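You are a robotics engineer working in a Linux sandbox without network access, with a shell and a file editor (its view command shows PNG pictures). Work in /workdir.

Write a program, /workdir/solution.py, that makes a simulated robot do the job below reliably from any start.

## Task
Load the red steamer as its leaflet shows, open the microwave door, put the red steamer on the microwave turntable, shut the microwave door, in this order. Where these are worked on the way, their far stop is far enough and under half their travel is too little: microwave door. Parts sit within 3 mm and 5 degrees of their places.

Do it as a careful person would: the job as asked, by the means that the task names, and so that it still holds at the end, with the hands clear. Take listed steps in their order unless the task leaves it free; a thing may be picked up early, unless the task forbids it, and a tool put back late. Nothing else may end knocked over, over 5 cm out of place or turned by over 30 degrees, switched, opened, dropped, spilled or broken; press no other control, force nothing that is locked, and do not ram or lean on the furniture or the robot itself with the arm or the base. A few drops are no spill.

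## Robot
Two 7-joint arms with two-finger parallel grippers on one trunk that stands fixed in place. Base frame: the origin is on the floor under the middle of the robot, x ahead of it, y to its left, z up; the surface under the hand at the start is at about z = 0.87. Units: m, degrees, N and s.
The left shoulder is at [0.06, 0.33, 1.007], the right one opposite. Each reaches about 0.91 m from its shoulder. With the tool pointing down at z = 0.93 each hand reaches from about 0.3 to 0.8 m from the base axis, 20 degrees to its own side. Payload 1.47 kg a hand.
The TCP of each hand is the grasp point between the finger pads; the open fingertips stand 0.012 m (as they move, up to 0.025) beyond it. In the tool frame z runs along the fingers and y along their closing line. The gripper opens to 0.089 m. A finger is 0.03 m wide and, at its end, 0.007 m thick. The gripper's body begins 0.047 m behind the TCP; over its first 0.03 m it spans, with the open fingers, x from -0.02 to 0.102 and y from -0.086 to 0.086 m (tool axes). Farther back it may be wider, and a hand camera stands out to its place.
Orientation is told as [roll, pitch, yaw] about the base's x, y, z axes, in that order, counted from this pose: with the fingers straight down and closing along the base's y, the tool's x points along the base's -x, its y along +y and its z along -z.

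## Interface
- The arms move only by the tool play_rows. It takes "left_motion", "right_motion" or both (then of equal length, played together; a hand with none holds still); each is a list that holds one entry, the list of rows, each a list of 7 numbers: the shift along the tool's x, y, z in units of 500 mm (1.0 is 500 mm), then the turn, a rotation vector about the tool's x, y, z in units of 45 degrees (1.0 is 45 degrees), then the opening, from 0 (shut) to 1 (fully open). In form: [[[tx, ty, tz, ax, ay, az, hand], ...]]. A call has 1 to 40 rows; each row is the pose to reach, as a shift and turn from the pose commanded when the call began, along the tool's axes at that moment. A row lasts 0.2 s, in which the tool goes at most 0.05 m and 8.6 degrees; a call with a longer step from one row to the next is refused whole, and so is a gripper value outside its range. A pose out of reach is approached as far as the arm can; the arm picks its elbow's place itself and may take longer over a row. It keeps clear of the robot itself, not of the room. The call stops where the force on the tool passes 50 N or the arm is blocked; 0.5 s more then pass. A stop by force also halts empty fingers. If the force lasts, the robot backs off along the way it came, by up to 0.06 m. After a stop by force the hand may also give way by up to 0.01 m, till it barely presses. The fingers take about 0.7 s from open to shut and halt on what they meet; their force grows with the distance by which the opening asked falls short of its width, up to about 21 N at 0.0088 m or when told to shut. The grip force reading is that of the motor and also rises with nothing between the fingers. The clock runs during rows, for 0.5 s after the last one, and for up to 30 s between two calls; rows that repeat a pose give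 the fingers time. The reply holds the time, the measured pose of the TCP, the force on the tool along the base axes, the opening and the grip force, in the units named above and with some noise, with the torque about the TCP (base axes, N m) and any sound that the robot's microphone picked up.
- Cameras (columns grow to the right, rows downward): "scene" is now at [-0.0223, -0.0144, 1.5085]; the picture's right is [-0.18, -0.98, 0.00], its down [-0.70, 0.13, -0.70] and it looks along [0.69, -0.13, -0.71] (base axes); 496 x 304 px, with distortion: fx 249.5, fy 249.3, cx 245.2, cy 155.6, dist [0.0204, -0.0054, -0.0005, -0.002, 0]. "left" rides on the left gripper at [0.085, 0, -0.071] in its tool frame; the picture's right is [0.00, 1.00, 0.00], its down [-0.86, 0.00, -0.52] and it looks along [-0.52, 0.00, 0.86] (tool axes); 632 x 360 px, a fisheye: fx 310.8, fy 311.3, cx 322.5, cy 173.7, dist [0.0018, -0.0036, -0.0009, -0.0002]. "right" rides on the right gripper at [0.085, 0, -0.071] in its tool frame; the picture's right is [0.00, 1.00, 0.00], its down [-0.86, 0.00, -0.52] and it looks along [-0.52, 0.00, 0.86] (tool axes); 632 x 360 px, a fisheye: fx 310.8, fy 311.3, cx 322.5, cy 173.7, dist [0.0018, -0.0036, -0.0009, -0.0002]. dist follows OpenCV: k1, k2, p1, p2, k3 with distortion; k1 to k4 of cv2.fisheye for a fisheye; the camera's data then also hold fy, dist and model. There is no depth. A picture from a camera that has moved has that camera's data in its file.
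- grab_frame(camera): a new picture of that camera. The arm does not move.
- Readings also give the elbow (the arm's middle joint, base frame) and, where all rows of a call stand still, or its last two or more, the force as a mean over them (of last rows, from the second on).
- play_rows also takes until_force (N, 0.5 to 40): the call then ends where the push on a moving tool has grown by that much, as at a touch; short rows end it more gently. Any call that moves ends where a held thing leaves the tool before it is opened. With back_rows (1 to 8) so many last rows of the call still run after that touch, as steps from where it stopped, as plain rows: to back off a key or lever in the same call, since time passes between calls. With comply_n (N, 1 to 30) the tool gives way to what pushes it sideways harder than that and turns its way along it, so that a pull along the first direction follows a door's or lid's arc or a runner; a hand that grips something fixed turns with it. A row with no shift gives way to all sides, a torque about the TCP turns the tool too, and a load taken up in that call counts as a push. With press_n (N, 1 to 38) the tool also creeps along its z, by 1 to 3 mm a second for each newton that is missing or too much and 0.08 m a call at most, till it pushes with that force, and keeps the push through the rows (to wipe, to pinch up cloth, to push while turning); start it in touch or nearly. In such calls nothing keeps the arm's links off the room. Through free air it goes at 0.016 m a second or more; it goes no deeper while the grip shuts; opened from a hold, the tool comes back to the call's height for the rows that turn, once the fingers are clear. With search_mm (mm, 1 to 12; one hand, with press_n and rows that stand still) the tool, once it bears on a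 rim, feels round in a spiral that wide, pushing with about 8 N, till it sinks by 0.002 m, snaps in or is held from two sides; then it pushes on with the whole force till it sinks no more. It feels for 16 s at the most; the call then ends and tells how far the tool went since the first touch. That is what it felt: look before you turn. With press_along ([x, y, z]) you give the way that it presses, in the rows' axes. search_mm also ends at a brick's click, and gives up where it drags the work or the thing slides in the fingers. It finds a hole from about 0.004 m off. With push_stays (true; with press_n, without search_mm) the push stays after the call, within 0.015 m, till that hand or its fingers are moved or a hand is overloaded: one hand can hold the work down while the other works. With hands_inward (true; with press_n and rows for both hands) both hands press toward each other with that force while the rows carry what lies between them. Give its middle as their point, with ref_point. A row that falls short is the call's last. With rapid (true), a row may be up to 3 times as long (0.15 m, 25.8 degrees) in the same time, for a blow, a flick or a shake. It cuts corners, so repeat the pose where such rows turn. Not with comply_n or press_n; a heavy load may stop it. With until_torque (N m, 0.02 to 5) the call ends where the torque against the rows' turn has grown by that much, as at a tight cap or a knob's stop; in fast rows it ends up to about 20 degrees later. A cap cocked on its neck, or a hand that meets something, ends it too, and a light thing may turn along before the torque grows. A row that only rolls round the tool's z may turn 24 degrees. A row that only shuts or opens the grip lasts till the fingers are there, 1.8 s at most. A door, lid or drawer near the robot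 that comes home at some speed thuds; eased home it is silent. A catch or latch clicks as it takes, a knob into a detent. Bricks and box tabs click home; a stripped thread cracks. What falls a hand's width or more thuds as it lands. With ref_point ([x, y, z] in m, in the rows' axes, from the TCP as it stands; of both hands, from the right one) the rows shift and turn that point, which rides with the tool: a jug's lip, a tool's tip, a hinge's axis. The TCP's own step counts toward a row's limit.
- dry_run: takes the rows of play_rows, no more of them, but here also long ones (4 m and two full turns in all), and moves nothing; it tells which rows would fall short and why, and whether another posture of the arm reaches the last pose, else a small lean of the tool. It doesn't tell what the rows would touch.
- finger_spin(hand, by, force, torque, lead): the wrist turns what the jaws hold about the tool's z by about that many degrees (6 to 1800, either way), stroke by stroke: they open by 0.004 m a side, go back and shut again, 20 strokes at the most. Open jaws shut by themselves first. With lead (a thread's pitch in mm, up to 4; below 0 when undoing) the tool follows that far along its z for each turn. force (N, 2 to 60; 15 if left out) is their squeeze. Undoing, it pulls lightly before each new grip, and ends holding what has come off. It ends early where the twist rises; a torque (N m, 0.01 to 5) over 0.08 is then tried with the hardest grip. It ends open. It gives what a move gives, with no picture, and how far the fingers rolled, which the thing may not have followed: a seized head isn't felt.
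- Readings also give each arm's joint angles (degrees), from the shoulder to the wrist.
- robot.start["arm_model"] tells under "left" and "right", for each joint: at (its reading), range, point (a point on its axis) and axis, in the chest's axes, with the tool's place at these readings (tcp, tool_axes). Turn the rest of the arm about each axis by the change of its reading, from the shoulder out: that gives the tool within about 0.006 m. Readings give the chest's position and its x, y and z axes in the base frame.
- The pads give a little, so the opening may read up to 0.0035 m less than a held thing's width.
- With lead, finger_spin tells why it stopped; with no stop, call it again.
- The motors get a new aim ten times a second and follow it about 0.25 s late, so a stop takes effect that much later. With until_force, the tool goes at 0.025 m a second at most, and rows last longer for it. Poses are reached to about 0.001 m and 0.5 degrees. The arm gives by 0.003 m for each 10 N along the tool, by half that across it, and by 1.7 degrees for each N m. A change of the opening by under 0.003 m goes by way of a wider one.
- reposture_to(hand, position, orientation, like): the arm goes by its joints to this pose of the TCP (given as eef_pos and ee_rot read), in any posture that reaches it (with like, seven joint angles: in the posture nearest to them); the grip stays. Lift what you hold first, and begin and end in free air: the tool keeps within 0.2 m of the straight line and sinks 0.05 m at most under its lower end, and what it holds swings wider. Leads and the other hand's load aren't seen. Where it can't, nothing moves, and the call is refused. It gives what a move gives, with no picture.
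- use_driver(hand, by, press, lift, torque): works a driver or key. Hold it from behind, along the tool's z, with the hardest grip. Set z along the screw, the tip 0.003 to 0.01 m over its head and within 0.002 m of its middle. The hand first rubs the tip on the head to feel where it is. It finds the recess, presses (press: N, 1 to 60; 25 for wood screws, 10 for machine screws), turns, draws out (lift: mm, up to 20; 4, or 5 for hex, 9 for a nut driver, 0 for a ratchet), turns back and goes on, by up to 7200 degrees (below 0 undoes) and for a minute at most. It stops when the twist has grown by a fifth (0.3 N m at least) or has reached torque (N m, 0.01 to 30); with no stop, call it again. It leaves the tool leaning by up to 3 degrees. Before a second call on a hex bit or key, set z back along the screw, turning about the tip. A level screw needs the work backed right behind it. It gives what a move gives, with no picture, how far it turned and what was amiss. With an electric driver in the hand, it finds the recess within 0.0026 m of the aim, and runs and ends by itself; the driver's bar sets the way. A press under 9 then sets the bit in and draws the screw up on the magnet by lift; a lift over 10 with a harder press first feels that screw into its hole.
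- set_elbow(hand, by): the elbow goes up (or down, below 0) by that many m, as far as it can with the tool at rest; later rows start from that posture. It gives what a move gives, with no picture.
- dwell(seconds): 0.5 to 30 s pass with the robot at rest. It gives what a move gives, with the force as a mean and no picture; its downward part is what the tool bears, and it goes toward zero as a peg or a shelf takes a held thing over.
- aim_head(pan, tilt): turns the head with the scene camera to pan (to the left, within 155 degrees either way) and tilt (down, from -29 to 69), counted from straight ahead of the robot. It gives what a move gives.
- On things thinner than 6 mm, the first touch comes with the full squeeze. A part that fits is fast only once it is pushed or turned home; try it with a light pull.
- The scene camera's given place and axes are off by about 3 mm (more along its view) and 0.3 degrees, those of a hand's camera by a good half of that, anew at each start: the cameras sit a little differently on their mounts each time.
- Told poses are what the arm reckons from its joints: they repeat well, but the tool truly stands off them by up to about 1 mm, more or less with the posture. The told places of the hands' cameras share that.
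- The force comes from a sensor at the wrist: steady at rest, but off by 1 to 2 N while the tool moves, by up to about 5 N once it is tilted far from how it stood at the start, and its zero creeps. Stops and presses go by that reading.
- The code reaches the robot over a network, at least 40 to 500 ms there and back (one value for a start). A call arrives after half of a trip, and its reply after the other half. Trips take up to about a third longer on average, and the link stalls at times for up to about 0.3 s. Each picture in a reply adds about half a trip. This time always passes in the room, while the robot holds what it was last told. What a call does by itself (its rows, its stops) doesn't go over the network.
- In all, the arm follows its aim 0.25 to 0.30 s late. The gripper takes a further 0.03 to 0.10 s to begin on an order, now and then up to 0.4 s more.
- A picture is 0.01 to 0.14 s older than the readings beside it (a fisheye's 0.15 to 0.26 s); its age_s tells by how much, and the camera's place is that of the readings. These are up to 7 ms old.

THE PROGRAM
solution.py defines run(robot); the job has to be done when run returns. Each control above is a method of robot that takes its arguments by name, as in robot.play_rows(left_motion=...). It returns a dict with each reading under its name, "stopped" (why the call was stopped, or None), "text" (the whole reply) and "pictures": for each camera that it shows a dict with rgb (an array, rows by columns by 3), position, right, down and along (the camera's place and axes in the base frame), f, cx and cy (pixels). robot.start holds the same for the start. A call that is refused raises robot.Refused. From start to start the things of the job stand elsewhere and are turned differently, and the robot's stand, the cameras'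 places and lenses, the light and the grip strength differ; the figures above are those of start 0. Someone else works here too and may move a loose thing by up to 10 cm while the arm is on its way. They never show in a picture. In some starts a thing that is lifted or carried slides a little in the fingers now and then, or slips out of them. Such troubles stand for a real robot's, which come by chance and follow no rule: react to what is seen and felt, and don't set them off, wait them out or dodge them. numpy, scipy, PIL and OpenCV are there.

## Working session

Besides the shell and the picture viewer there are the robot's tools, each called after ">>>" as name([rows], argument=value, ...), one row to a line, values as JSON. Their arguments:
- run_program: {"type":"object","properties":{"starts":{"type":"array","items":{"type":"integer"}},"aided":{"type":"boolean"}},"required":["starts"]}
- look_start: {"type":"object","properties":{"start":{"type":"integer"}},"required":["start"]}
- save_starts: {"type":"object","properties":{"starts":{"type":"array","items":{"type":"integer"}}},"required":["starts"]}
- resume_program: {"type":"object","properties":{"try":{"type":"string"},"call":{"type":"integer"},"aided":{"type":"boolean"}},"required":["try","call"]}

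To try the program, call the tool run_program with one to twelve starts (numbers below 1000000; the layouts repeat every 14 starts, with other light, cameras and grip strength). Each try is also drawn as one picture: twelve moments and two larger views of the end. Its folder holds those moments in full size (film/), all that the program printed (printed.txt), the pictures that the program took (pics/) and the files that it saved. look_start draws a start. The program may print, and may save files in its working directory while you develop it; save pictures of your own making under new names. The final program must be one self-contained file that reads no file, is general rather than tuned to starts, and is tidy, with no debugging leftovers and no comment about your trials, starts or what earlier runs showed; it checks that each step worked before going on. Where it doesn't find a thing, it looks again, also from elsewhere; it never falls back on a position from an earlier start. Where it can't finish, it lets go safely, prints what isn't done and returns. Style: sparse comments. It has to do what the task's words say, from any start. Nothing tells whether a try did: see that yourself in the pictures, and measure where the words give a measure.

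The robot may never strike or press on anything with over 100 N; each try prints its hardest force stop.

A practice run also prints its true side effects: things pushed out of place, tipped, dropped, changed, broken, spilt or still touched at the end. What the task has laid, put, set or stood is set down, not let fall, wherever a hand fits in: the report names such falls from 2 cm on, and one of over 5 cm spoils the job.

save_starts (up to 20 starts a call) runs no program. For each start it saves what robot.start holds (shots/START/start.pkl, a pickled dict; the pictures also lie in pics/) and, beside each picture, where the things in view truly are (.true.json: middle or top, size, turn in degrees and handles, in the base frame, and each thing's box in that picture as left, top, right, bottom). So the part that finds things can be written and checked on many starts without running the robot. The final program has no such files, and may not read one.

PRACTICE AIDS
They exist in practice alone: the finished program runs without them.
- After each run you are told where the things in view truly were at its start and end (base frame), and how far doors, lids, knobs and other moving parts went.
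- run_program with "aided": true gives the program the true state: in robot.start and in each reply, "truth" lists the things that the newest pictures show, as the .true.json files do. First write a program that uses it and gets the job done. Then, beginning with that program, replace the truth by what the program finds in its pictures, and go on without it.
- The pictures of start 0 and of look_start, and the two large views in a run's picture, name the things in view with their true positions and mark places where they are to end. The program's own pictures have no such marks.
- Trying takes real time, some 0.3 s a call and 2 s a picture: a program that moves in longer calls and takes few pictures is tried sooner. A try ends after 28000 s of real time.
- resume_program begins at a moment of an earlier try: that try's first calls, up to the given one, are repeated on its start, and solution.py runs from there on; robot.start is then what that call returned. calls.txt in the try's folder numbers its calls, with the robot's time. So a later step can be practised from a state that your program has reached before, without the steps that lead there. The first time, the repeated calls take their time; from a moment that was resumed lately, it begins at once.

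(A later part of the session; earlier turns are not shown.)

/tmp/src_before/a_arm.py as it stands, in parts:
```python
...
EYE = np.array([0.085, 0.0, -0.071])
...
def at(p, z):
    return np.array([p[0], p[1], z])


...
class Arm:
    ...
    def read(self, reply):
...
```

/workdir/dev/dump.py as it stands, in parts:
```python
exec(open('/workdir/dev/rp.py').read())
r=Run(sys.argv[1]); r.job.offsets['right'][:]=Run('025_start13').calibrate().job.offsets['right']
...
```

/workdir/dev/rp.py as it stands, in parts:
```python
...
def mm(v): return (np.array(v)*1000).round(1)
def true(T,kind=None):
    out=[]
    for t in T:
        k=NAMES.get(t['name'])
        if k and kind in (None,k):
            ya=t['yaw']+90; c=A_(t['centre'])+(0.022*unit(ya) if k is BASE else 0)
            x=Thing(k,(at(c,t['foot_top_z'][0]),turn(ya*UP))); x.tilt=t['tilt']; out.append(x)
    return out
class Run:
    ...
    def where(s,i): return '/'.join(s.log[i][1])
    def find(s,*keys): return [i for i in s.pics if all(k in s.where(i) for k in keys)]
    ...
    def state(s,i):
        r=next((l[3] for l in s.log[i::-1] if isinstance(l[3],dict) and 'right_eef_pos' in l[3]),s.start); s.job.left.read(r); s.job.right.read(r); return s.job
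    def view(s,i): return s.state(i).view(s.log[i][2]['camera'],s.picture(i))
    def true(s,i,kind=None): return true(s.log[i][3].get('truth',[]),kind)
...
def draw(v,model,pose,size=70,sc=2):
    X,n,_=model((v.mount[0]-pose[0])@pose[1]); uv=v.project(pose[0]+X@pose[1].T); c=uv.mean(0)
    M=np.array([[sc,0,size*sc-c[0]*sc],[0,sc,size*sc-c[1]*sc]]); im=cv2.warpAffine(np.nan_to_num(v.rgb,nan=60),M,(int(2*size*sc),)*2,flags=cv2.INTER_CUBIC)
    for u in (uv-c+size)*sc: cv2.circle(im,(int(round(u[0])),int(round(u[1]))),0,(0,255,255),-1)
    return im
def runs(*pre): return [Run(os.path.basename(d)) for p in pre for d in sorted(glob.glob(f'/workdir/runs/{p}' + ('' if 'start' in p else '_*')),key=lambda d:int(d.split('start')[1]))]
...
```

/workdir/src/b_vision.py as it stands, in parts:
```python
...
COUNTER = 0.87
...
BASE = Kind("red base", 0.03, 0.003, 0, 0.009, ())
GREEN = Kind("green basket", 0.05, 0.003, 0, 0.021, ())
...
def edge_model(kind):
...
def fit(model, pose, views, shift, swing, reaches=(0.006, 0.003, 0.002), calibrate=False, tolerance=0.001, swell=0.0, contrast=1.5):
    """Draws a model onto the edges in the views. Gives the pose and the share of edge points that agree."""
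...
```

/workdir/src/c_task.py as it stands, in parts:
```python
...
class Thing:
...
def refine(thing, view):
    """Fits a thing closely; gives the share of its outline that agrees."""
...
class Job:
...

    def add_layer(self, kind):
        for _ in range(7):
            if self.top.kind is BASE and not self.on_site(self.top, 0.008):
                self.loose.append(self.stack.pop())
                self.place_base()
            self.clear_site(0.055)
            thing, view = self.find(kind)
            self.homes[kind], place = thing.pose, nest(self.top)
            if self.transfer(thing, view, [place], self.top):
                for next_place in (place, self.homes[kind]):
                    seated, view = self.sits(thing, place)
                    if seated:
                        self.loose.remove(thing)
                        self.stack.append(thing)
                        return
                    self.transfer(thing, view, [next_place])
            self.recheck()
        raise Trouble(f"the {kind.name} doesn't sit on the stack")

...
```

```bash
cd /workdir && cat src/b_vision.py
```

```text
# ---------------------------------------------------------------- the things
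# A pose is (middle of the foot, axes). The base's handle lies along its -x.

COUNTER = 0.87
HALF = 0.07
WALL = 0.0683
NEST = 0.006
SEAT = 0.0467
FLOOR = 0.01

Kind = namedtuple("Kind", "name height width squeeze tips solids")
BASE = Kind("red base", 0.03, 0.003, 0, 0.009, ())
GREEN = Kind("green basket", 0.05, 0.003, 0, 0.021, ())
WHITE = Kind("white basket", 0.05, 0.003, 0, 0.021, ())
LID = Kind("lid", 0.008, 0.038, 0, 0.0125, ())
CORN = Kind("corn", 0.032, 0.04, 0.034, 0.008, (((0.0204, 0), (0.0204, 0.032)),))
DUMPLING = Kind("dumpling", 0.03, 0.035, 0.032, 0.0042, (
    ((0.0155, 0), (0.0177, 0.005), (0.018, 0.011), (0.0175, 0.016), (0.0145, 0.023), (0.008, 0.029)),))
PLUG = Kind("vent plug", 0.026, 0.0255, 0, 0.0135, (
    ((0.013, 0.012), (0.013, 0.0235), (0.0105, 0.026)), ((0.006, 0), (0.008, 0.004), (0.008, 0.013))))

# Weights of red, green and blue that make a thing stand out.
TINT = {BASE: (1, -0.5, -0.5), LID: (1, -0.5, -0.5), GREEN: (-0.5, 1, -0.5), WHITE: (0.3, 0.3, 0.3),
        CORN: (1, -0.2, -0.8), DUMPLING: None, PLUG: None}


def colour_mask(kind, rgb):
    r, g, b = np.moveaxis(rgb, -1, 0)
    if kind in (BASE, LID):
        return (r - g > 0.2 * r + 8) & (g - b < 0.3 * (r - g))
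    if kind is GREEN:
        return g - np.maximum(r, b) > 0.1 * g + 4
    if kind is CORN:
        return (g - b > 0.42 * g + 10) & (g > 0.55 * r) & (g < 1.05 * r)
    return (np.ptp(rgb, axis=-1) < (0.62 if kind is DUMPLING else 0.36) * rgb.max(-1)) & (r > 40) & (r > 0.8 * b)


def rim_outline(kind):
    """Points on the outer top edge of a square part, with their outward normals."""
    out = np.repeat(unit(np.arange(4) * 90.0), 25, 0)
    return out * HALF + np.cross(UP, out) * np.tile(np.linspace(-0.06, 0.06, 25), 4)[:, None] + kind.height * UP, out


def silhouette(kind, eye):
    """Points on the outline of a round thing as seen from `eye`, with their outward normals."""
    ray = kind.height / 2 * UP - eye
    frame = Rotation.align_vectors([ray], [UP])[0].as_matrix()
    hulls = []
    for solid in kind.solids:
        cloud = np.concatenate([r * unit(np.arange(0, 360, 7.5)) + z * UP for r, z in solid])
        seen = (cloud - eye) @ frame
        flat = np.float32(1000 * seen[:, :2] / seen[:, 2:])
        ring = cv2.convexHull(flat, returnPoints=False)[:, 0]
        hulls.append(np.c_[flat, cloud][np.r_[ring, ring[0]]])
    points, normals = [], []
    for hull in hulls:
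        run = np.r_[0, np.cumsum(norm(np.diff(hull[:, :2], axis=0)))]
        steps = np.linspace(0, run[-1], int(run[-1] * norm(ray) / 2), endpoint=False)
        even = np.stack([np.interp(steps, run, column) for column in hull.T], 1)
        along = np.roll(even[:, :2], -1, 0) - np.roll(even[:, :2], 1, 0)
        bare = [all(h is hull or cv2.pointPolygonTest(np.float32(h[:, :2]), tuple(e[:2]), False) < 0 for h in hulls) for e in even]
        points.append(even[bare, 2:])
        normals.append((np.c_[along[:, 1], -along[:, 0]] / norm(along)[:, None] @ frame[:, :2].T)[bare])
    return np.concatenate(points), np.concatenate(normals)


def straight_edges(points, normals, along, tint):
    def model(eye):
        across = np.cross(along, points - eye)
        across *= (np.sign(np.sum(across * normals, 1)) / norm(across))[:, None]
        return points, across, tint
    return model


def edge_model(kind):
    if kind.solids:
        return lambda eye: (*silhouette(kind, eye), TINT[kind])
    points, out = rim_outline(kind)
    if kind is not LID:
        points, out = np.r_[points, (points - 2 * (HALF - WALL) * out)[::2]], np.r_[out, -out[::2]]
    return straight_edges(points, out, np.cross(UP, out), TINT[kind])


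# The microwave's frame: on the floor under its face, at the door's free edge, x into the cavity.
HINGE = np.array([0.013, 0.3954, 0.0])
POCKET = np.array([0.0078, 0.0317, 1.03])
TURNTABLE = np.array([0.1743, 0.204, 0.948])
DOOR_TOP = 1.178


def panel(x, y0, y1, z0, z1, tint, sides="rlbt"):
    """Rows of point, outward normal, direction and tint along the chosen sides of an upright rectangle."""
    ys, zs = np.arange(y0 + 0.008, y1 - 0.007, 0.004), np.arange(z0 + 0.008, z1 - 0.007, 0.004)
    rows = {"r": [(x, y0, z, 0, -1, 0, 0, 0, 1) for z in zs], "l": [(x, y1, z, 0, 1, 0, 0, 0, 1) for z in zs],
            "b": [(x, y, z0, 0, 0, -1, 0, 1, 0) for y in ys], "t": [(x, y, z1, 0, 0, 1, 0, 1, 0) for y in ys]}
    return [(*row, *tint) for side in sides for row in rows[side]]


KEYPAD = np.array(panel(0, -0.09, -0.008, 0.9155, 1.16, (-1, 0, 1)) + panel(0, -0.084, -0.016, 1.1187, 1.1503, (-0.3, 0, -0.3)))
DOOR = np.array(panel(0.008, 0.025, 0.0465, 0.985, 1.099, (-0.3, -0.3, -0.3), "l")
                + panel(0.01, 0.076, 0.3475, 0.9592, 1.1155, (-0.7, 0, 0.2)) + panel(0, 0, 0.4, 0.904, 1.17, (0.7, 0, -0.2), "b"))
FACE = np.concatenate([KEYPAD, DOOR])
GREEN_BAND = np.array(panel(-HALF, -HALF, HALF, BASE.height, BASE.height + GREEN.height - NEST, TINT[GREEN]))


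# ---------------------------------------------------------------- vision

MOUNT_PLAY = np.array([0.002, 0.002, 0.004, 0.2, 0.2, 0.2])


class View:
    """A picture with its lens. `offset` corrects the camera's mount; `hidden` holds groups of balls to blank out."""

    def __init__(self, picture, offset, hidden):
        self.lens, self.offset = picture, offset
        axes = np.array([picture["right"], picture["down"], picture["along"]]).T
        self.mount = np.array(picture["position"]), turn(turn_of(axes))
        self.rgb = np.float32(picture["rgb"])
        mask = np.zeros(self.rgb.shape[:2], np.uint8)
        rows, columns = np.indices(mask.shape)
        if picture.get("model") == "fisheye":
            mask[np.hypot(columns - picture["cx"], rows - picture["cy"]) > 1.02 * picture["f"]] = 1
        star = np.array([d / norm(d) for d in itertools.product((-1.0, 0.0, 1.0), repeat=3) if any(d)])
        for balls in hidden:
            cloud = (balls[:, None, :3] + balls[:, None, 3:] * star).reshape(-1, 3)
            ray = cloud - self.mount[0]
            cloud = cloud[ray @ axes[:, 2] > 0.3 * norm(ray)]
            if len(cloud) > 2:
                cv2.fillConvexPoly(mask, cv2.convexHull(np.int32(self.project(cloud))), 1)
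        self.rgb[mask > 0] = np.nan

    def pose(self, offset=None):
        offset = self.offset if offset is None else offset
        return compose(self.mount, (offset[:3], turn(offset[3:])))

    def project(self, points, offset=None):
        (p, R), lens = self.pose(offset), self.lens
        x, y, z = np.moveaxis((points - p) @ R, -1, 0)
        k = lens.get("dist", [0] * 4)
        if lens.get("model") == "fisheye":
            r = np.hypot(x, y) + 1e-12
            angle = np.arctan2(r, z)
            gain = angle * np.polyval([*k[::-1], 1], np.minimum(angle, 1.3) ** 2) / r
        else:
            z = np.maximum(z, 1e-3)
            gain = np.polyval([k[1], k[0], 1], np.minimum((x * x + y * y) / (z * z), 2)) / z
        return np.stack([lens["f"] * gain * x + lens["cx"], lens.get("fy", lens["f"]) * gain * y + lens["cy"]], -1)

    def sample(self, points):
        pixels = np.float32(self.project(points)).reshape(len(points), -1, 2)
        return cv2.remap(self.rgb, pixels, None, cv2.INTER_LINEAR, borderValue=(np.nan,) * 3).reshape(points.shape)

    def edges(self, points, normals, reach, tint):
        """Where the edge next to each point is seen, and how strong it is."""
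        steps = np.linspace(-1.5, 1.5, 61) * reach
        rays = points - self.mount[0]
        along = np.cross(normals, rays) / self.lens["f"]
        line = points[:, None] + steps[:, None] * normals[:, None]
        rgb = np.mean([self.sample(line + k * along[:, None]) for k in (-1.5, 0, 1.5)], 0)
        pixel = np.median(norm(rays)) / self.lens["f"] / (steps[1] - steps[0])
        slope = ndimage.gaussian_filter1d(rgb, max(0.8 * pixel, 1), axis=1, order=1, mode="nearest", truncate=2.5) * max(pixel, 1)
        if tint is None:
            strength = np.hypot(slope.mean(-1), 3 * (slope[..., 0] - slope[..., 2]))
        else:
            strength = -np.sum(slope * np.reshape(tint, (-1, 1, 3)), -1)
        seen = np.isfinite(strength[:, 22:39]).all(1)
        strength = np.nan_to_num(strength)
        peaks = strength * (strength >= ndimage.maximum_filter1d(strength, 3))
        k = 8 + np.argmax((peaks * np.exp(-(steps / reach) ** 2))[:, 8:-8], 1)
        a, b, c = (strength[np.arange(len(k)), k + j] for j in (-1, 0, 1))
        shift = steps[k] + np.clip((c - a) / (2 * (2 * b - a - c) + 1e-6), -0.5, 0.5) * (steps[1] - steps[0])
        return points + shift[:, None] * normals, np.where(seen, b, np.nan)


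def fit(model, pose, views, shift, swing, reaches=(0.006, 0.003, 0.002), calibrate=False, tolerance=0.001, swell=0.0, contrast=1.5):
    """Draws a model onto the edges in the views. Gives the pose and the share of edge points that agree."""
    spread = np.r_[np.broadcast_to(shift, 3), np.broadcast_to(swing, 3), swell, MOUNT_PLAY * calibrate]
    offset, x = views[0].offset, np.zeros(13)

    def posed(x):
        return pose[0] + (x * spread)[:3], turn((x * spread)[3:6]) @ pose[1]

    def misfit(x):
        p, R = posed(x)
        return np.concatenate([np.sum((view.project(p + local @ R.T, view.offset + (x * spread)[7:]) - pixel) * gauge, 1)
                               for view, local, pixel, gauge, _ in found]) + x[6] * swell

    for reach in reaches:
        (p, R), found = posed(x), []
        for view in views:
            local, normals, tint = model((view.mount[0] - p) @ R)
            nudge = compose(view.pose(), inverse(view.pose(view.offset + (x * spread)[7:])))
            points, normals = nudge[0] + (p + local @ R.T) @ nudge[1].T, normals @ R.T
            points, strength = view.edges(points, normals, reach, tint)
            seen = np.isfinite(strength)
            pixel = view.project(points[seen])
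            gauge = (view.project((points + 1e-4 * normals)[seen]) - pixel) / 1e-4
            found.append((view, local[seen], pixel, gauge / norm(gauge)[:, None] ** 2, strength[seen]))
        strength = np.concatenate([f[4] for f in found])
        if len(strength) < 15:
            return pose, 0.0
        for _ in range(5):
            error = misfit(x)
            weight = np.clip(strength / 6, 0, 1) / (1 + (error / (0.2 * reach)) ** 2) / (0.25 * reach) ** 2
            J = np.stack([(misfit(x + 1e-3 * e) - error) * 1e3 if s else 0 * error for e, s in zip(np.eye(13), spread)], 1)
            x -= np.linalg.solve(J.T @ (J * weight[:, None]) + np.eye(13), J.T @ (weight * error) + x)
    share = np.mean((np.abs(misfit(x)) < tolerance) & (strength > contrast))
    if calibrate and share > 0.6:
        offset += (x * spread)[7:]
    return posed(x), share


class Plan:
    """What the views show on one plane: colours and the directions of edges."""

    def __init__(self, views, centre, half, z, cell=0.001, axes=np.eye(3)):
        x, y = (np.arange(c - h, c + h, cell) for c, h in zip(centre, np.broadcast_to(half, 2)))
        self.grid, self.cell = np.stack(np.broadcast_arrays(x[:, None], y, z), -1) @ axes.T, cell
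        self.rgb, self.field, total = 0, 0, 0
        for view in views:
            rgb = view.sample(self.grid)
            smooth = cv2.GaussianBlur(np.log(rgb + 25), (5, 5), 0.8)
            gx, gy = np.gradient(3 * smooth - 2 * smooth.mean(-1, keepdims=True), axis=(0, 1))
            power = np.nan_to_num((gx * gx + gy * gy).mean(-1))
            field = np.stack([(gx * gx - gy * gy).mean(-1), 2 * (gx * gy).mean(-1)], -1)
            field /= np.sqrt(power * cv2.dilate(power, np.ones((5, 5))))[..., None] + 4e-4
            rays = view.mount[0] - self.grid
            weight = np.float32((rays @ axes[:, 2] / norm(rays)) ** 8 * (power > 0))[..., None]
            self.rgb += np.nan_to_num(rgb) * weight
            self.field += np.nan_to_num(field) * weight
            total += weight
        self.rgb /= total + 1e-6
        self.field /= total + 0.02

    def correlate(self, image, points, weights):
        size = int(np.abs(points[:, :2]).max() / self.cell) + 2
        kernel = np.zeros((2 * size + 1,) * 2, np.float32)
        np.add.at(kernel, tuple(np.int32(np.round(points[:, :2] / self.cell)).T + size), weights / len(points))
        return cv2.filter2D(np.float32(image), -1, cv2.GaussianBlur(kernel, (3, 3), 0.6), borderType=cv2.BORDER_CONSTANT)

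    def match(self, points, normals):
        angle = 2 * np.arctan2(normals[:, 1], normals[:, 0])
        return self.correlate(self.field[..., 0], points, np.cos(angle)) + self.correlate(self.field[..., 1], points, np.sin(angle))

    def search(self, outlines, mask, least, apart, inset=0.003):
        """The best places for any of the outlines where the mask holds inside them: (score, place, which)."""
        scores = np.array([self.match(p, n) * np.minimum(1, 1.3 * self.correlate(mask, p - inset * n, 1.0)) for p, n in outlines])
        best, hits = scores.max(0), []
        while best.max() > least and len(hits) < 12:
            i, j = np.unravel_index(best.argmax(), best.shape)
            hits.append((best[i, j], self.grid[i, j], scores[:, i, j].argmax()))
            best[norm(self.grid - self.grid[i, j]) < apart] = 0
        return hits


def spot_squares(kind, views, centre, half, z):
    points, normals = rim_outline(kind)
    turns = turn(np.arange(0, 90, 2.5)[:, None] * UP)
    plan = Plan(views, centre, half, z + kind.height, 0.002)
    hits = plan.search([(points @ R.T, normals @ R.T) for R in turns], colour_mask(kind, plan.rgb), 0.15, 0.008 if len(views) == 1 else 0.1, 0.012)
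    return [(score, (at(p, z), turns[k])) for score, p, k in hits]


def spot_rounds(kind, views, centre, half, z):
    turns = [np.eye(3)]
    if kind is not DUMPLING:
        turns += [turn(90 * unit(az)) for az in np.arange(0, 180 if kind is CORN else 360, 20.0)]
    middle, hits = kind.height / 2 * UP, []
    for group, rise in ((turns[:1], 0.014 if kind is DUMPLING else kind.height - 0.003), (turns[1:], kind.width / 2)):
        if group:
            outlines = [silhouette(kind, R[2]) for R in group]
            outlines = [((p - middle) @ R.T, n @ R.T) for (p, n), R in zip(outlines, group)]
            plan = Plan(views, centre, half, z + rise)
            for score, p, k in plan.search(outlines, colour_mask(kind, plan.rgb), 0.22, 0.022):
                hits.append((score, (at(p, z) if len(group) == 1 else p - group[k] @ middle, group[k])))
    return sorted(hits, key=lambda hit: -hit[0])


def spot_microwave(views):
    best = 0, None
    for yaw, x in itertools.product((0, -5, 5, -10, 10), np.arange(0.48, 0.8, 0.008)):
        R = turn(yaw * UP)
        plan = Plan(views, (0.1, 1.03), (0.6, 0.16), x, 0.004, R[:, [1, 2, 0]])
        score = plan.match(FACE[:, 1:3] - (0, 1.03), FACE[:, 4:6])[:, 40]
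        if score.max() > best[0]:
            best = score.max(), (at(plan.grid[score.argmax(), 40], 0), R)
    return best


def face_model(rows):
    return straight_edges(*np.split(rows, 4, 1))
```

```bash
cd /workdir && export OMP_NUM_THREADS=1 && cat > dev/cal144.py <<'E'
exec(open('/workdir/dev/rp.py').read())
r=Run('039_start144')
I=[i for i in r.find('calibrate') if 'find' not in r.where(i)]
ims=[]
for k in range(0,len(I),5):
    r.job.offsets['right'][:]=0
    V=[r.view(i) for i in I[k:k+5]]; t=r.true(I[k],BASE)[0]
    m=edge_model(BASE)
    pose=fit(m,(at(t.pose[0],COUNTER),t.pose[1]),V,(.005,.005,0),(0,0,3),(.008,.004,.002,.002),calibrate=True)[0]
    print(I[k], [round(fit(m,pose,[v],0,0,(.002,))[1],2) for v in V], r.job.offsets['right'].round(4), mm(pose[0]-t.pose[0]))
    if k==0: ims=[draw(v,m,pose,150,1.5) for v in V]
cv2.imwrite('/tmp/a.png',np.vstack([np.hstack(ims[:3]),np.hstack(ims[3:]+[ims[0]*0])])[...,::-1].clip(0,255).astype(np.uint8))
E
python3 dev/cal144.py
```

```text
22 [np.float64(0.94), np.float64(0.79), np.float64(0.97), np.float64(0.97), np.float64(0.55)] [-0.0014  0.0012  0.0033 -0.0781  0.1983 -0.0163] [-0.5 -2.5  0. ]
34 [np.float64(0.96), np.float64(0.99), np.float64(0.94), np.float64(0.47), np.float64(0.99)] [-0.0004 -0.0004  0.0034 -0.5806 -0.0233 -0.0295] [-0.8 -1.4  0. ]
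46 [np.float64(0.98), np.float64(1.0), np.float64(0.97), np.float64(0.48), np.float64(0.99)] [-0.0011 -0.0002  0.0037 -0.5214  0.1447  0.0121] [-0.6 -1.7  0. ]
79 [np.float64(0.97), np.float64(0.99), np.float64(0.97), np.float64(0.49), np.float64(0.99)] [-0.0008  0.0014  0.0036 -0.143   0.1003  0.0205] [-0.8 -1.3  0. ]
91 [np.float64(0.77), np.float64(0.98), np.float64(0.97), np.float64(0.89), np.float64(0.99)] [ 0.0006  0.0016  0.0036 -0.0524 -0.2625 -0.0336] [-0.5 -2.1  0. ]
```

View /tmp/a.png

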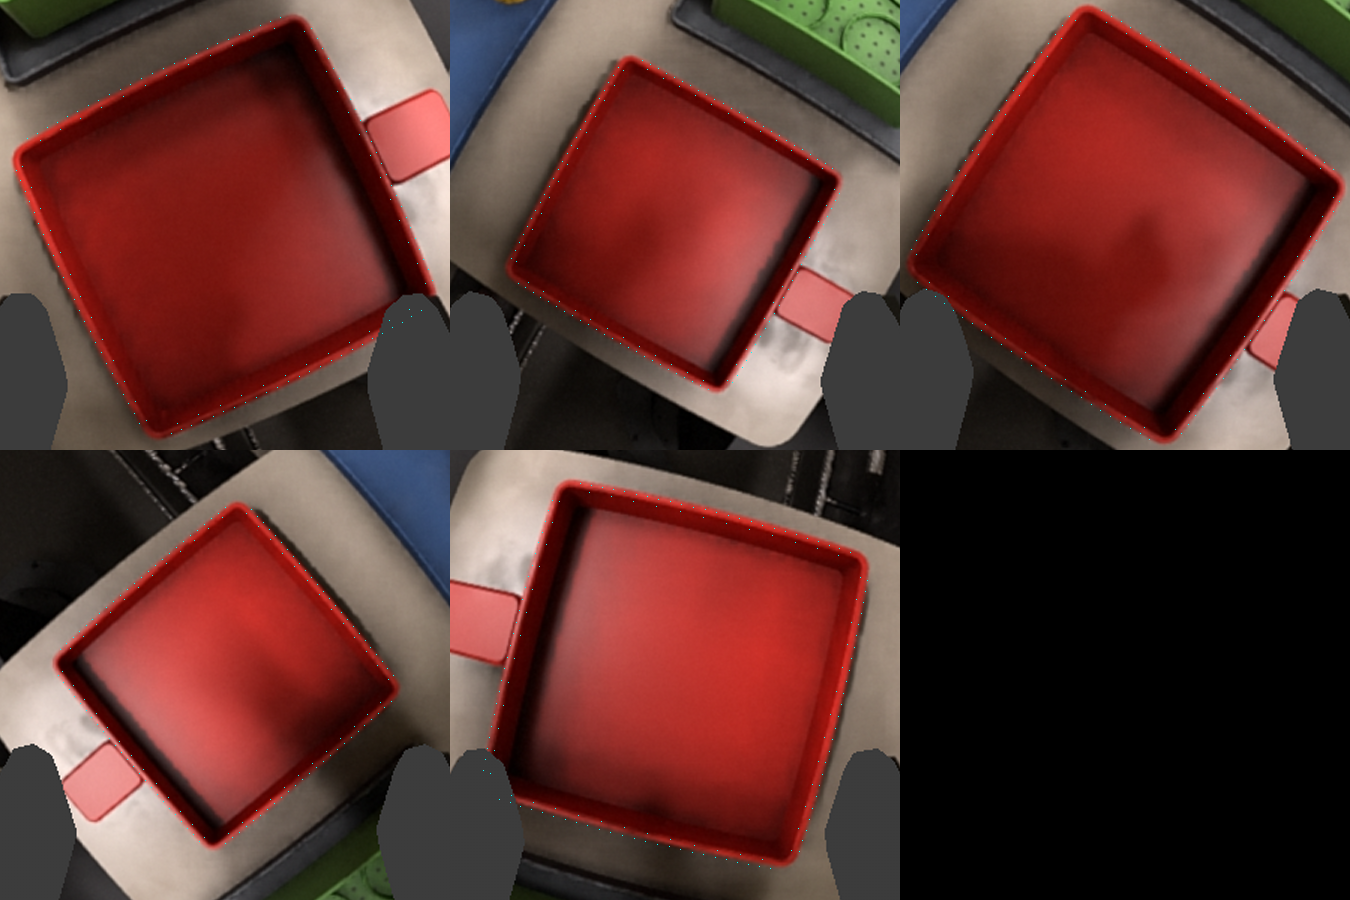

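```bash
cd /workdir && export OMP_NUM_THREADS=1 && python3 - <<'E'
exec(open('/workdir/dev/rp.py').read())
r=Run('039_start144')
for i in range(18,102):
    n,w,k,x=r.log[i]
    if 'calibrate' not in w: continue
    if n=='grab_frame':
        p=x['pictures']['right']; j=r.state(i); a=j.right
        print(i,'  PIC age',p.get('age_s'),'t',x.get('time_s'), mm(np.array(p['position'])-(a.p+a.R@EYE)), [k for k in x.keys()] if i<23 else '')
    else: print(i,n,'/'.join(w[-4:-2]),x['time_s'],x['right_eef_pos'],mm(np.array(x['right_eef_pos'])-k.get('position',0)),x['right_joint angles'],np.round(k.get('like',0)), x['right_force'])
E
```

```text
19 reposture_to examine/look 38.3 [0.2886, -0.3311, 1.0079] [ 0.2 -0.4  0.5] [23.7, -80.6, -0.3, 168.5, -25.5, 73.5, 56.0] [ 23. -80.   0. 168. -25.  73.  56.] [-1.7, 0.3, 0.8]
20   PIC age 0.226 t None [-0.  -0.4 -0.9] ['stopped', 'text', 'taken', 'truth', 'pictures']
21 reposture_to calibrate/look 41.3 [0.3353, -0.3162, 0.9842] [ 0.4 -0.5 -0.3] [22.9, -21.8, -1.1, 136.5, -21.4, 89.1, 140.9] [ 22. -22.   0. 137. -21.  89. 141.] [-0.8, 0.1, 0.8]
22   PIC age 0.202 t None [-0.4 -0.9 -0.2] ['stopped', 'text', 'taken', 'truth', 'pictures']
23 reposture_to calibrate/look 43.2 [0.3022, -0.3173, 1.0444] [ 0.3  0.5 -0.1] [34.4, -55.0, -0.3, 150.9, -31.3, 86.6, 95.7] [ 34. -55.   0. 151. -31.  86.  95.] [-1.6, 0.5, 0.9]
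24   PIC age 0.205 t None [-0.  -0.9 -0.2] 
25 reposture_to calibrate/look 44.4 [0.2989, -0.3199, 0.9841] [-0.3 -0.5 -0.4] [32.9, -59.5, -0.5, 162.7, -32.4, 77.5, 94.0] [ 32. -60.   0. 163. -32.  77.  93.] [-1.5, 0.3, 1.0]
26   PIC age 0.208 t None [-0.2 -0.7 -0.4] 
27 reposture_to calibrate/look 48.0 [0.2975, -0.3759, 1.0447] [-0.3  0.3  0.2] [32.3, -84.8, -40.0, 151.9, -23.5, 81.3, -35.9] [ 32. -85. -40. 152. -23.  81. -36.] [0.5, 0.0, -0.7]
28   PIC age 0.203 t None [ 0.  -0.4 -0.4] 
29 reposture_to calibrate/look 51.0 [0.3299, -0.3828, 0.9849] [-0.2  0.1  0.4] [-27.6, -22.1, -1.8, 136.6, 20.5, 88.7, -139.7] [ -30.  -22.    0.  137.   21.   89. -141.] [1.4, -0.2, -1.1]
30   PIC age 0.199 t None [-0.1 -0.4 -0.1] 
31 reposture_to examine/look 55.9 [0.2888, -0.331, 1.0094] [-0.2  0.1 -0.1] [23.4, -80.0, -0.2, 168.0, -25.2, 73.6, 55.7] [ 23. -80.   0. 168. -25.  73.  56.] [-1.4, 0.0, 1.0]
32   PIC age 0.214 t None [-0.1 -0.9 -0.2] 
33 reposture_to calibrate/look 59.0 [0.3344, -0.3152, 0.9842] [ 0.2  0.3 -0.1] [22.5, -22.2, -0.6, 136.8, -21.3, 89.0, 140.9] [ 22. -22.   0. 137. -21.  89. 141.] [-1.1, 0.1, 0.8]
34   PIC age 0.23 t None [-0.6 -1.  -0.2] 
35 reposture_to calibrate/look 60.9 [0.3006, -0.3175, 1.0438] [-0.6  0.2 -0.5] [35.2, -55.4, -0.5, 151.2, -31.6, 87.1, 96.4] [ 34. -55.   0. 151. -31.  87.  96.] [-1.5, 0.4, 0.7]
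36   PIC age 0.199 t None [-0.2 -0.7 -0.2] 
37 reposture_to calibrate/look 62.1 [0.2982, -0.3199, 0.9843] [-0.3 -0.6 -0. ] [33.0, -59.9, -0.7, 162.7, -32.4, 77.5, 94.0] [ 32. -60.   0. 163. -32.  77.  93.] [-1.5, 0.1, 1.0]
38   PIC age 0.222 t None [-0.2 -0.5 -0.2] 
39 reposture_to calibrate/look 65.7 [0.2966, -0.3755, 1.0444] [-0.5  0.5  0.1] [31.0, -84.4, -39.8, 152.2, -22.6, 80.8, -37.0] [ 32. -85. -40. 152. -24.  81. -36.] [0.5, 0.2, -0.5]
40   PIC age 0.204 t None [ 0.  -0.5 -0.3] 
41 reposture_to calibrate/look 68.7 [0.3296, -0.3824, 0.9845] [0.2 0.3 0.2] [-27.6, -22.1, -2.0, 136.8, 20.6, 88.7, -140.1] [ -30.  -22.    0.  137.   21.   89. -141.] [1.1, 0.0, -0.8]
42   PIC age 0.213 t None [-0.4 -0.3 -0.5] 
43 reposture_to examine/look 73.7 [0.2881, -0.331, 1.0092] [-0.2 -0.1 -0.1] [23.8, -80.2, -0.2, 168.0, -25.5, 73.9, 56.0] [ 24. -80.   0. 168. -25.  74.  56.] [-1.6, 0.2, 0.9]
44   PIC age 0.219 t None [ 0.1 -0.5 -0.2] 
45 reposture_to calibrate/look 76.7 [0.3341, -0.3152, 0.9846] [ 0.1  0.1 -0. ] [22.5, -22.3, -0.7, 136.8, -21.1, 88.9, 140.8] [ 22. -22.   0. 137. -21.  89. 141.] [-1.2, -0.2, 1.1]
46   PIC age 0.214 t None [-0.4 -0.8 -0.5] 
47 reposture_to calibrate/look 78.5 [0.3002, -0.318, 1.0441] [-0.9 -0.5 -0.5] [35.1, -55.4, -0.6, 151.1, -31.5, 87.1, 96.3] [ 34. -55.   0. 151. -31.  87.  96.] [-1.6, 0.0, 1.3]
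48   PIC age 0.217 t None [ 0.5 -0.5 -0. ] 
49 reposture_to calibrate/look 79.8 [0.2983, -0.3192, 0.9848] [-0.1 -0.1  0.2] [33.0, -59.8, -0.5, 162.6, -32.3, 77.6, 94.0] [ 32. -60.   0. 163. -32.  77.  93.] [-1.5, 0.2, 1.3]
50   PIC age 0.21 t None [-0.1 -0.5 -0.4] 
51 reposture_to calibrate/look 83.4 [0.2972, -0.3762, 1.0448] [ 0.2 -0.4  0.2] [31.0, -84.3, -39.8, 152.1, -22.6, 80.7, -36.8] [ 33. -85. -40. 152. -24.  81. -36.] [0.4, 0.4, -0.5]
52   PIC age 0.226 t None [-0.1 -0.2 -0.3] 
53 reposture_to calibrate/look 86.4 [0.3296, -0.3825, 0.9852] [0.2 0.  0.6] [-27.7, -22.3, -1.7, 136.7, 20.4, 88.7, -139.8] [ -30.  -22.    0.  137.   21.   89. -141.] [1.1, 0.1, -0.9]
54   PIC age 0.215 t None [-0.5 -0.2 -0.4] 
76 reposture_to examine/look 125.3 [0.2884, -0.3291, 1.0071] [-0.4  0.  -0.3] [24.0, -80.5, 0.2, 168.6, -25.4, 73.4, 56.0] [ 24. -80.   0. 168. -25.  73.  56.] [-1.6, -0.2, 1.1]
77   PIC age 0.209 t None [ 0.  -0.4 -0.4] 
78 reposture_to calibrate/look 128.3 [0.334, -0.3154, 0.9845] [ 0.3 -0.3  0.2] [23.0, -22.3, -1.0, 136.8, -21.3, 89.0, 140.9] [ 22. -22.   0. 137. -21.  89. 141.] [-1.2, -0.3, 0.6]
79   PIC age 0.212 t None [-0.4 -0.7 -0.4] 
80 reposture_to calibrate/look 130.1 [0.3007, -0.3172, 1.0442] [-0.1  0.1 -0.1] [34.4, -55.4, -0.3, 151.0, -31.0, 86.7, 95.6] [ 34. -55.   0. 151. -31.  87.  96.] [-1.6, 0.3, 1.1]
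81   PIC age 0.225 t None [-0.3 -0.6 -0.4] 
82 reposture_to calibrate/look 131.4 [0.2981, -0.3193, 0.9844] [ 0.  -0.4  0.1] [32.9, -60.2, -0.4, 162.9, -32.2, 77.4, 94.0] [ 32. -60.   0. 163. -32.  77.  94.] [-1.6, 0.0, 0.7]
83   PIC age 0.221 t None [-0.4 -0.7 -0. ] 
84 reposture_to calibrate/look 135.0 [0.2964, -0.376, 1.0448] [-0.3 -0.4  0.5] [31.1, -84.5, -39.9, 152.1, -22.6, 80.8, -37.1] [ 33. -85. -40. 152. -24.  82. -36.] [0.9, -0.1, -1.0]
85   PIC age 0.203 t None [ 0.3  0.  -0.7] 
86 reposture_to calibrate/look 138.0 [0.3288, -0.3827, 0.9844] [-0.3 -0.4  0.1] [-27.4, -22.4, -2.0, 137.0, 20.4, 88.5, -140.1] [ -30.  -22.    0.  137.   21.   89. -141.] [1.6, -0.2, -1.3]
87   PIC age 0.202 t None [-0.1 -0.1 -0.2] 
88 reposture_to examine/look 142.9 [0.288, -0.3305, 1.0089] [ 0.2  0.  -0.4] [24.0, -80.3, -0.3, 168.1, -25.5, 73.9, 55.9] [ 24. -80.   0. 168. -25.  74.  56.] [-1.6, 0.0, 0.5]
89   PIC age 0.221 t None [ 0.1 -0.8  0.1] 
90 reposture_to calibrate/look 145.9 [0.3338, -0.316, 0.9847] [-0.2 -0.3  0.3] [22.4, -22.6, -0.6, 137.0, -21.2, 88.8, 140.9] [ 22. -22.   0. 137. -21.  89. 141.] [-1.1, -0.1, 0.3]
91   PIC age 0.206 t None [-0.3 -0.6 -0.3] 
92 reposture_to calibrate/look 147.8 [0.3004, -0.3178, 1.0444] [-0.7  0.   0. ] [35.1, -55.3, -0.7, 150.9, -31.4, 87.2, 96.2] [ 34. -55.   0. 151. -31.  87.  96.] [-1.6, -0.1, 0.5]
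93   PIC age 0.199 t None [-0.1 -0.9 -0.3] 
94 reposture_to calibrate/look 149.1 [0.2986, -0.3195, 0.9845] [ 0.2 -0.1  0.1] [32.9, -59.8, -0.4, 162.8, -32.4, 77.4, 94.3] [ 32. -60.   0. 163. -32.  77.  93.] [-1.7, -0.1, 0.7]
95   PIC age 0.202 t None [ 0.1 -0.8 -0.3] 
96 reposture_to calibrate/look 152.6 [0.2965, -0.3764, 1.0443] [-0.4 -0.3 -0.1] [30.9, -84.3, -39.6, 152.2, -22.6, 80.9, -37.1] [ 32. -85. -40. 152. -24.  81. -36.] [0.5, 0.0, -1.0]
97   PIC age 0.218 t None [-0.2 -0.2 -0.3] 
98 reposture_to calibrate/look 155.6 [0.3296, -0.3828, 0.9848] [0.3 0.1 0.4] [-27.3, -22.2, -2.1, 136.7, 20.4, 88.7, -139.8] [ -30.  -22.    0.  137.   21.   89. -141.] [1.7, -0.3, -1.3]
99   PIC age 0.217 t None [-0.4 -0.5 -0.3] 
```

```bash
cd /workdir && export OMP_NUM_THREADS=1 && cat > dev/cal145.py <<'E'
exec(open('/workdir/dev/rp.py').read())
m=edge_model(BASE)
VAR=[(.008,.004,.002,.002),(.008,.004,.004),(.008,.005,.003)]
tot={v:[] for v in VAR}
for r in runs(sys.argv[1]):
    I=[i for i in r.find('calibrate') if 'find' not in r.where(i)]
    if len(I)%5: continue
    J=[i for i in r.find('fill','recheck')][:5:2]+[i for i in r.find('add_layer','examine')][:1]
    for k in range(0,len(I),5):
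        out=[]
        for var in VAR:
            r.job.offsets['right'][:]=0
            V=[r.view(i) for i in I[k:k+5]]; t=r.true(I[k],BASE)[0]
            pose,sh=fit(m,(at(t.pose[0],COUNTER),t.pose[1]),V,(.005,.005,0),(0,0,3),var,calibrate=True)
            s=min(fit(m,pose,[v],0,0,(.003,),tolerance=.002)[1] for v in V)
            E=[]
            for i in J:
                g=r.true(i,GREEN)[0]; x=Thing(GREEN,g.pose); refine(x,r.view(i)); E.append(x.middle-g.middle)
            E=np.array(E)*1000; tot[var].append(E)
            out.append(f"{sh:.2f} {s:.2f} {mm(r.job.offsets['right'][:3])} {r.job.offsets['right'][3:].round(2)} e{E.mean(0).round(1)}")
        print(r.name[-3:],' | '.join(out[:2]))
for v in VAR: print(v,np.sqrt((np.concatenate(tot[v])**2).mean(0)))
E
(python3 dev/cal145.py 039 > /tmp/c39.txt &) ; python3 dev/cal145.py 034 | tail -3; sleep 20; cat /tmp/c39.txt
```

```text
(0.008, 0.004, 0.002, 0.002) [0.6739 0.6359 0.4579]
(0.008, 0.004, 0.004) [0.6682 0.6391 0.4541]
(0.008, 0.005, 0.003) [0.6723 0.6386 0.4553]
141 0.95 0.92 [ 0.6 -0.2 -1. ] [-0.02 -0.18 -0.01] e[ 0.5 -0.2  0.5] | 0.96 0.92 [ 0.2 -0.1 -1. ] [-0.01 -0.09 -0.  ] e[ 0.5 -0.1  0.5]
142 0.97 0.96 [-0.1 -1.6  0.6] [-0.27 -0.05  0.03] e[-0.  -1.2 -0.1] | 0.97 0.96 [-0.2 -1.3  0.6] [-0.18 -0.03  0.01] e[-0.  -1.2 -0.1]
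143 0.96 0.95 [-0.7 -2.8  2.9] [-0.31  0.27 -0.01] e[ 0.5 -0.4  0.3] | 0.96 0.95 [-0.6 -2.5  2.9] [-0.22  0.24 -0.  ] e[ 0.5 -0.4  0.3]
144 0.85 0.97 [-1.4  1.2  3.3] [-0.08  0.2  -0.02] e[-1.  -2.1  0.2] | 0.94 0.97 [-1.6  1.5  3.4] [-0.03  0.24 -0.01] e[-1.2 -2.   0.1]
144 0.87 0.94 [-0.4 -0.4  3.4] [-0.58 -0.02 -0.03] e[-1.4 -2.1  0.1] | 0.89 0.94 [-0.1  0.6  3.4] [-0.26 -0.13 -0.02] e[-1.2 -2.1  0.1]
144 0.88 0.95 [-1.1 -0.2  3.7] [-0.52  0.14  0.01] e[-1.4 -2.1 -0.2] | 0.91 0.97 [-0.5  0.9  3.6] [-0.2  -0.04  0.01] e[-1.2 -2.1 -0.2]
144 0.88 0.78 [-0.8  1.4  3.6] [-0.14  0.1   0.02] e[-1.5 -2.2 -0.1] | 0.88 0.97 [-0.4  2.1  3.6] [ 0.09 -0.02  0.02] e[-1.3 -2.1 -0.2]
144 0.92 0.97 [0.6 1.6 3.6] [-0.05 -0.26 -0.03] e[-1.3 -2.2 -0.1] | 0.95 0.97 [0.3 1.6 3.6] [-0.03 -0.21 -0.02] e[-1.2 -2.1 -0.1]
145 0.96 0.96 [-1.4 -2.  -4.4] [-0.04 -0.05  0.01] e[-1.   0.1  0.3] | 0.96 0.96 [-1.4 -1.9 -4.4] [-0.02 -0.04  0.  ] e[-1.   0.1  0.3]
146 0.98 0.98 [-0.6  1.  -3.1] [-0.27  0.07  0.  ] e[-0.   0.3  0.3] | 0.98 0.98 [-0.5  1.2 -3. ] [-0.22  0.06  0.  ] e[-0.   0.3  0.2]
147 0.97 0.97 [-1.8 -0.5  3.3] [0.02 0.33 0.  ] e[0.  0.7 0.2] | 0.97 0.97 [-1.4 -0.5  3.3] [0.02 0.26 0.  ] e[0.  0.7 0.2]
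148 0.97 0.98 [-0.1  1.1 -0.1] [0.03 0.26 0.02] e[0.1 0.8 0.2] | 0.97 0.98 [ 0.   1.1 -0.1] [0.03 0.23 0.01] e[0.1 0.8 0.2]
149 0.97 0.97 [-0.4 -0.6  0. ] [-0.01  0.18 -0.04] e[ 0.1 -1.3  0.4] | 0.97 0.97 [-0.2 -0.6  0.1] [-0.02  0.15 -0.01] e[ 0.1 -1.4  0.4]
150 0.96 0.93 [0.1 0.7 4.5] [ 0.18 -0.07  0.05] e[-0.4 -0.7  0.1] | 0.96 0.93 [0.1 0.7 4.5] [ 0.18 -0.07  0.02] e[-0.4 -0.7  0.1]
151 0.98 0.96 [-0.5  1.6  4. ] [-0.1   0.23 -0.02] e[-0.5  0.4  0.3] | 0.98 0.96 [-0.4  1.6  4. ] [-0.1   0.2  -0.01] e[-0.4  0.4  0.3]
(0.008, 0.004, 0.002, 0.002) [0.8842 1.3909 0.3894]
(0.008, 0.004, 0.004) [0.8244 1.3673 0.3804]
(0.008, 0.005, 0.003) [0.8397 1.3771 0.3856]
```

```bash
cd /workdir && export OMP_NUM_THREADS=1 && cat dev/final.py; cat dev/carry.py; python3 dev/final.py 034 | grep -E "take|see_"
```

```text
exec(open('/workdir/dev/rp.py').read())
def rel(r,i):
    T=r.true(i); g=lambda k:next((t for t in T if t.kind is k),None); b=g(BASE); s=''
    if not b: return ''
    for B,k in ((g(GREEN),CORN),(g(WHITE),DUMPLING)):
        if not B: continue
        R=turn((b.yaw+wrap(B.yaw-b.yaw,90))*UP)
        for sx,sy in ((-1,-1),(-1,1),(1,-1),(1,1)):
            e=[(((t.middle-B.middle)@R)[:2]-A_([sx,sy])*.033,t.tilt) for t in T if t.kind is k]; e=[x for x in e if norm(x[0])<.02]
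            s+=' %4.1f,%4.1f%s'%(*mm(e[0][0]),'t%d'%e[0][1] if e[0][1] else '') if e else ' '*10
        s+=' |'
    return s
if __name__=='__main__':
  for r in runs(*sys.argv[1:]):
    for key in (('fill','recheck'),('lift_steamer',),('take_handle',),('centre_steamer',),('see_door',)):
        I=r.find(*key)
        if I and rel(r,I[-1]).strip(' |'): print(r.name[9:],key[0][:4],rel(r,I[-1]))
__name__='x'; exec(open('/workdir/dev/final.py').read())
for r in runs(*sys.argv[1:]):
  I=[i for i in range(len(r.log)) if 'carry_in' in r.where(i) or 'centre_st' in r.where(i)]
  for i in I[8:]:
    n,w,k,x=r.log[i]; b=r.true(i,BASE)
    c=[t for t in x['truth'] if t['name']=='red steamer']
    print(i,'/'.join(w[-3:-1])[-14:].ljust(14),c and (c[0]['centre'],c[0]['tilt']),rel(r,i))
126 see_  -0.1, 0.6  0.6, 0.1 -1.8,-0.9 -0.8,-0.4 | -0.1, 0.6 -0.4, 0.4 -0.6,-0.1           |
127 see_   4.0, 0.7  2.8, 0.7  1.3,-0.6  0.1,-0.6 |  4.2, 1.7  3.5,-0.5  1.6, 0.4  2.1,-1.1 |
128 see_  -0.4,-0.4            1.6, 0.4 -0.6, 0.6 |            1.9,-0.5  0.0, 0.0  0.9,-0.2 |
135 see_   0.4, 0.1  0.3, 0.5  0.2, 1.4 -0.4,-0.1 |  0.2,-0.9  0.1,-0.4           -0.6,-1.0 |
136 see_  -0.1, 0.6 -0.1, 1.3  0.6, 0.6           |  0.6,-0.6  1.6,-0.1  0.4,-0.4  0.1,-0.6 |
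138 see_             0.1,-0.4  0.7,-0.7 -0.4,-0.1 | -0.5, 0.3 -0.2,-1.4 -0.3,-0.5 -1.6,-0.8 |
```

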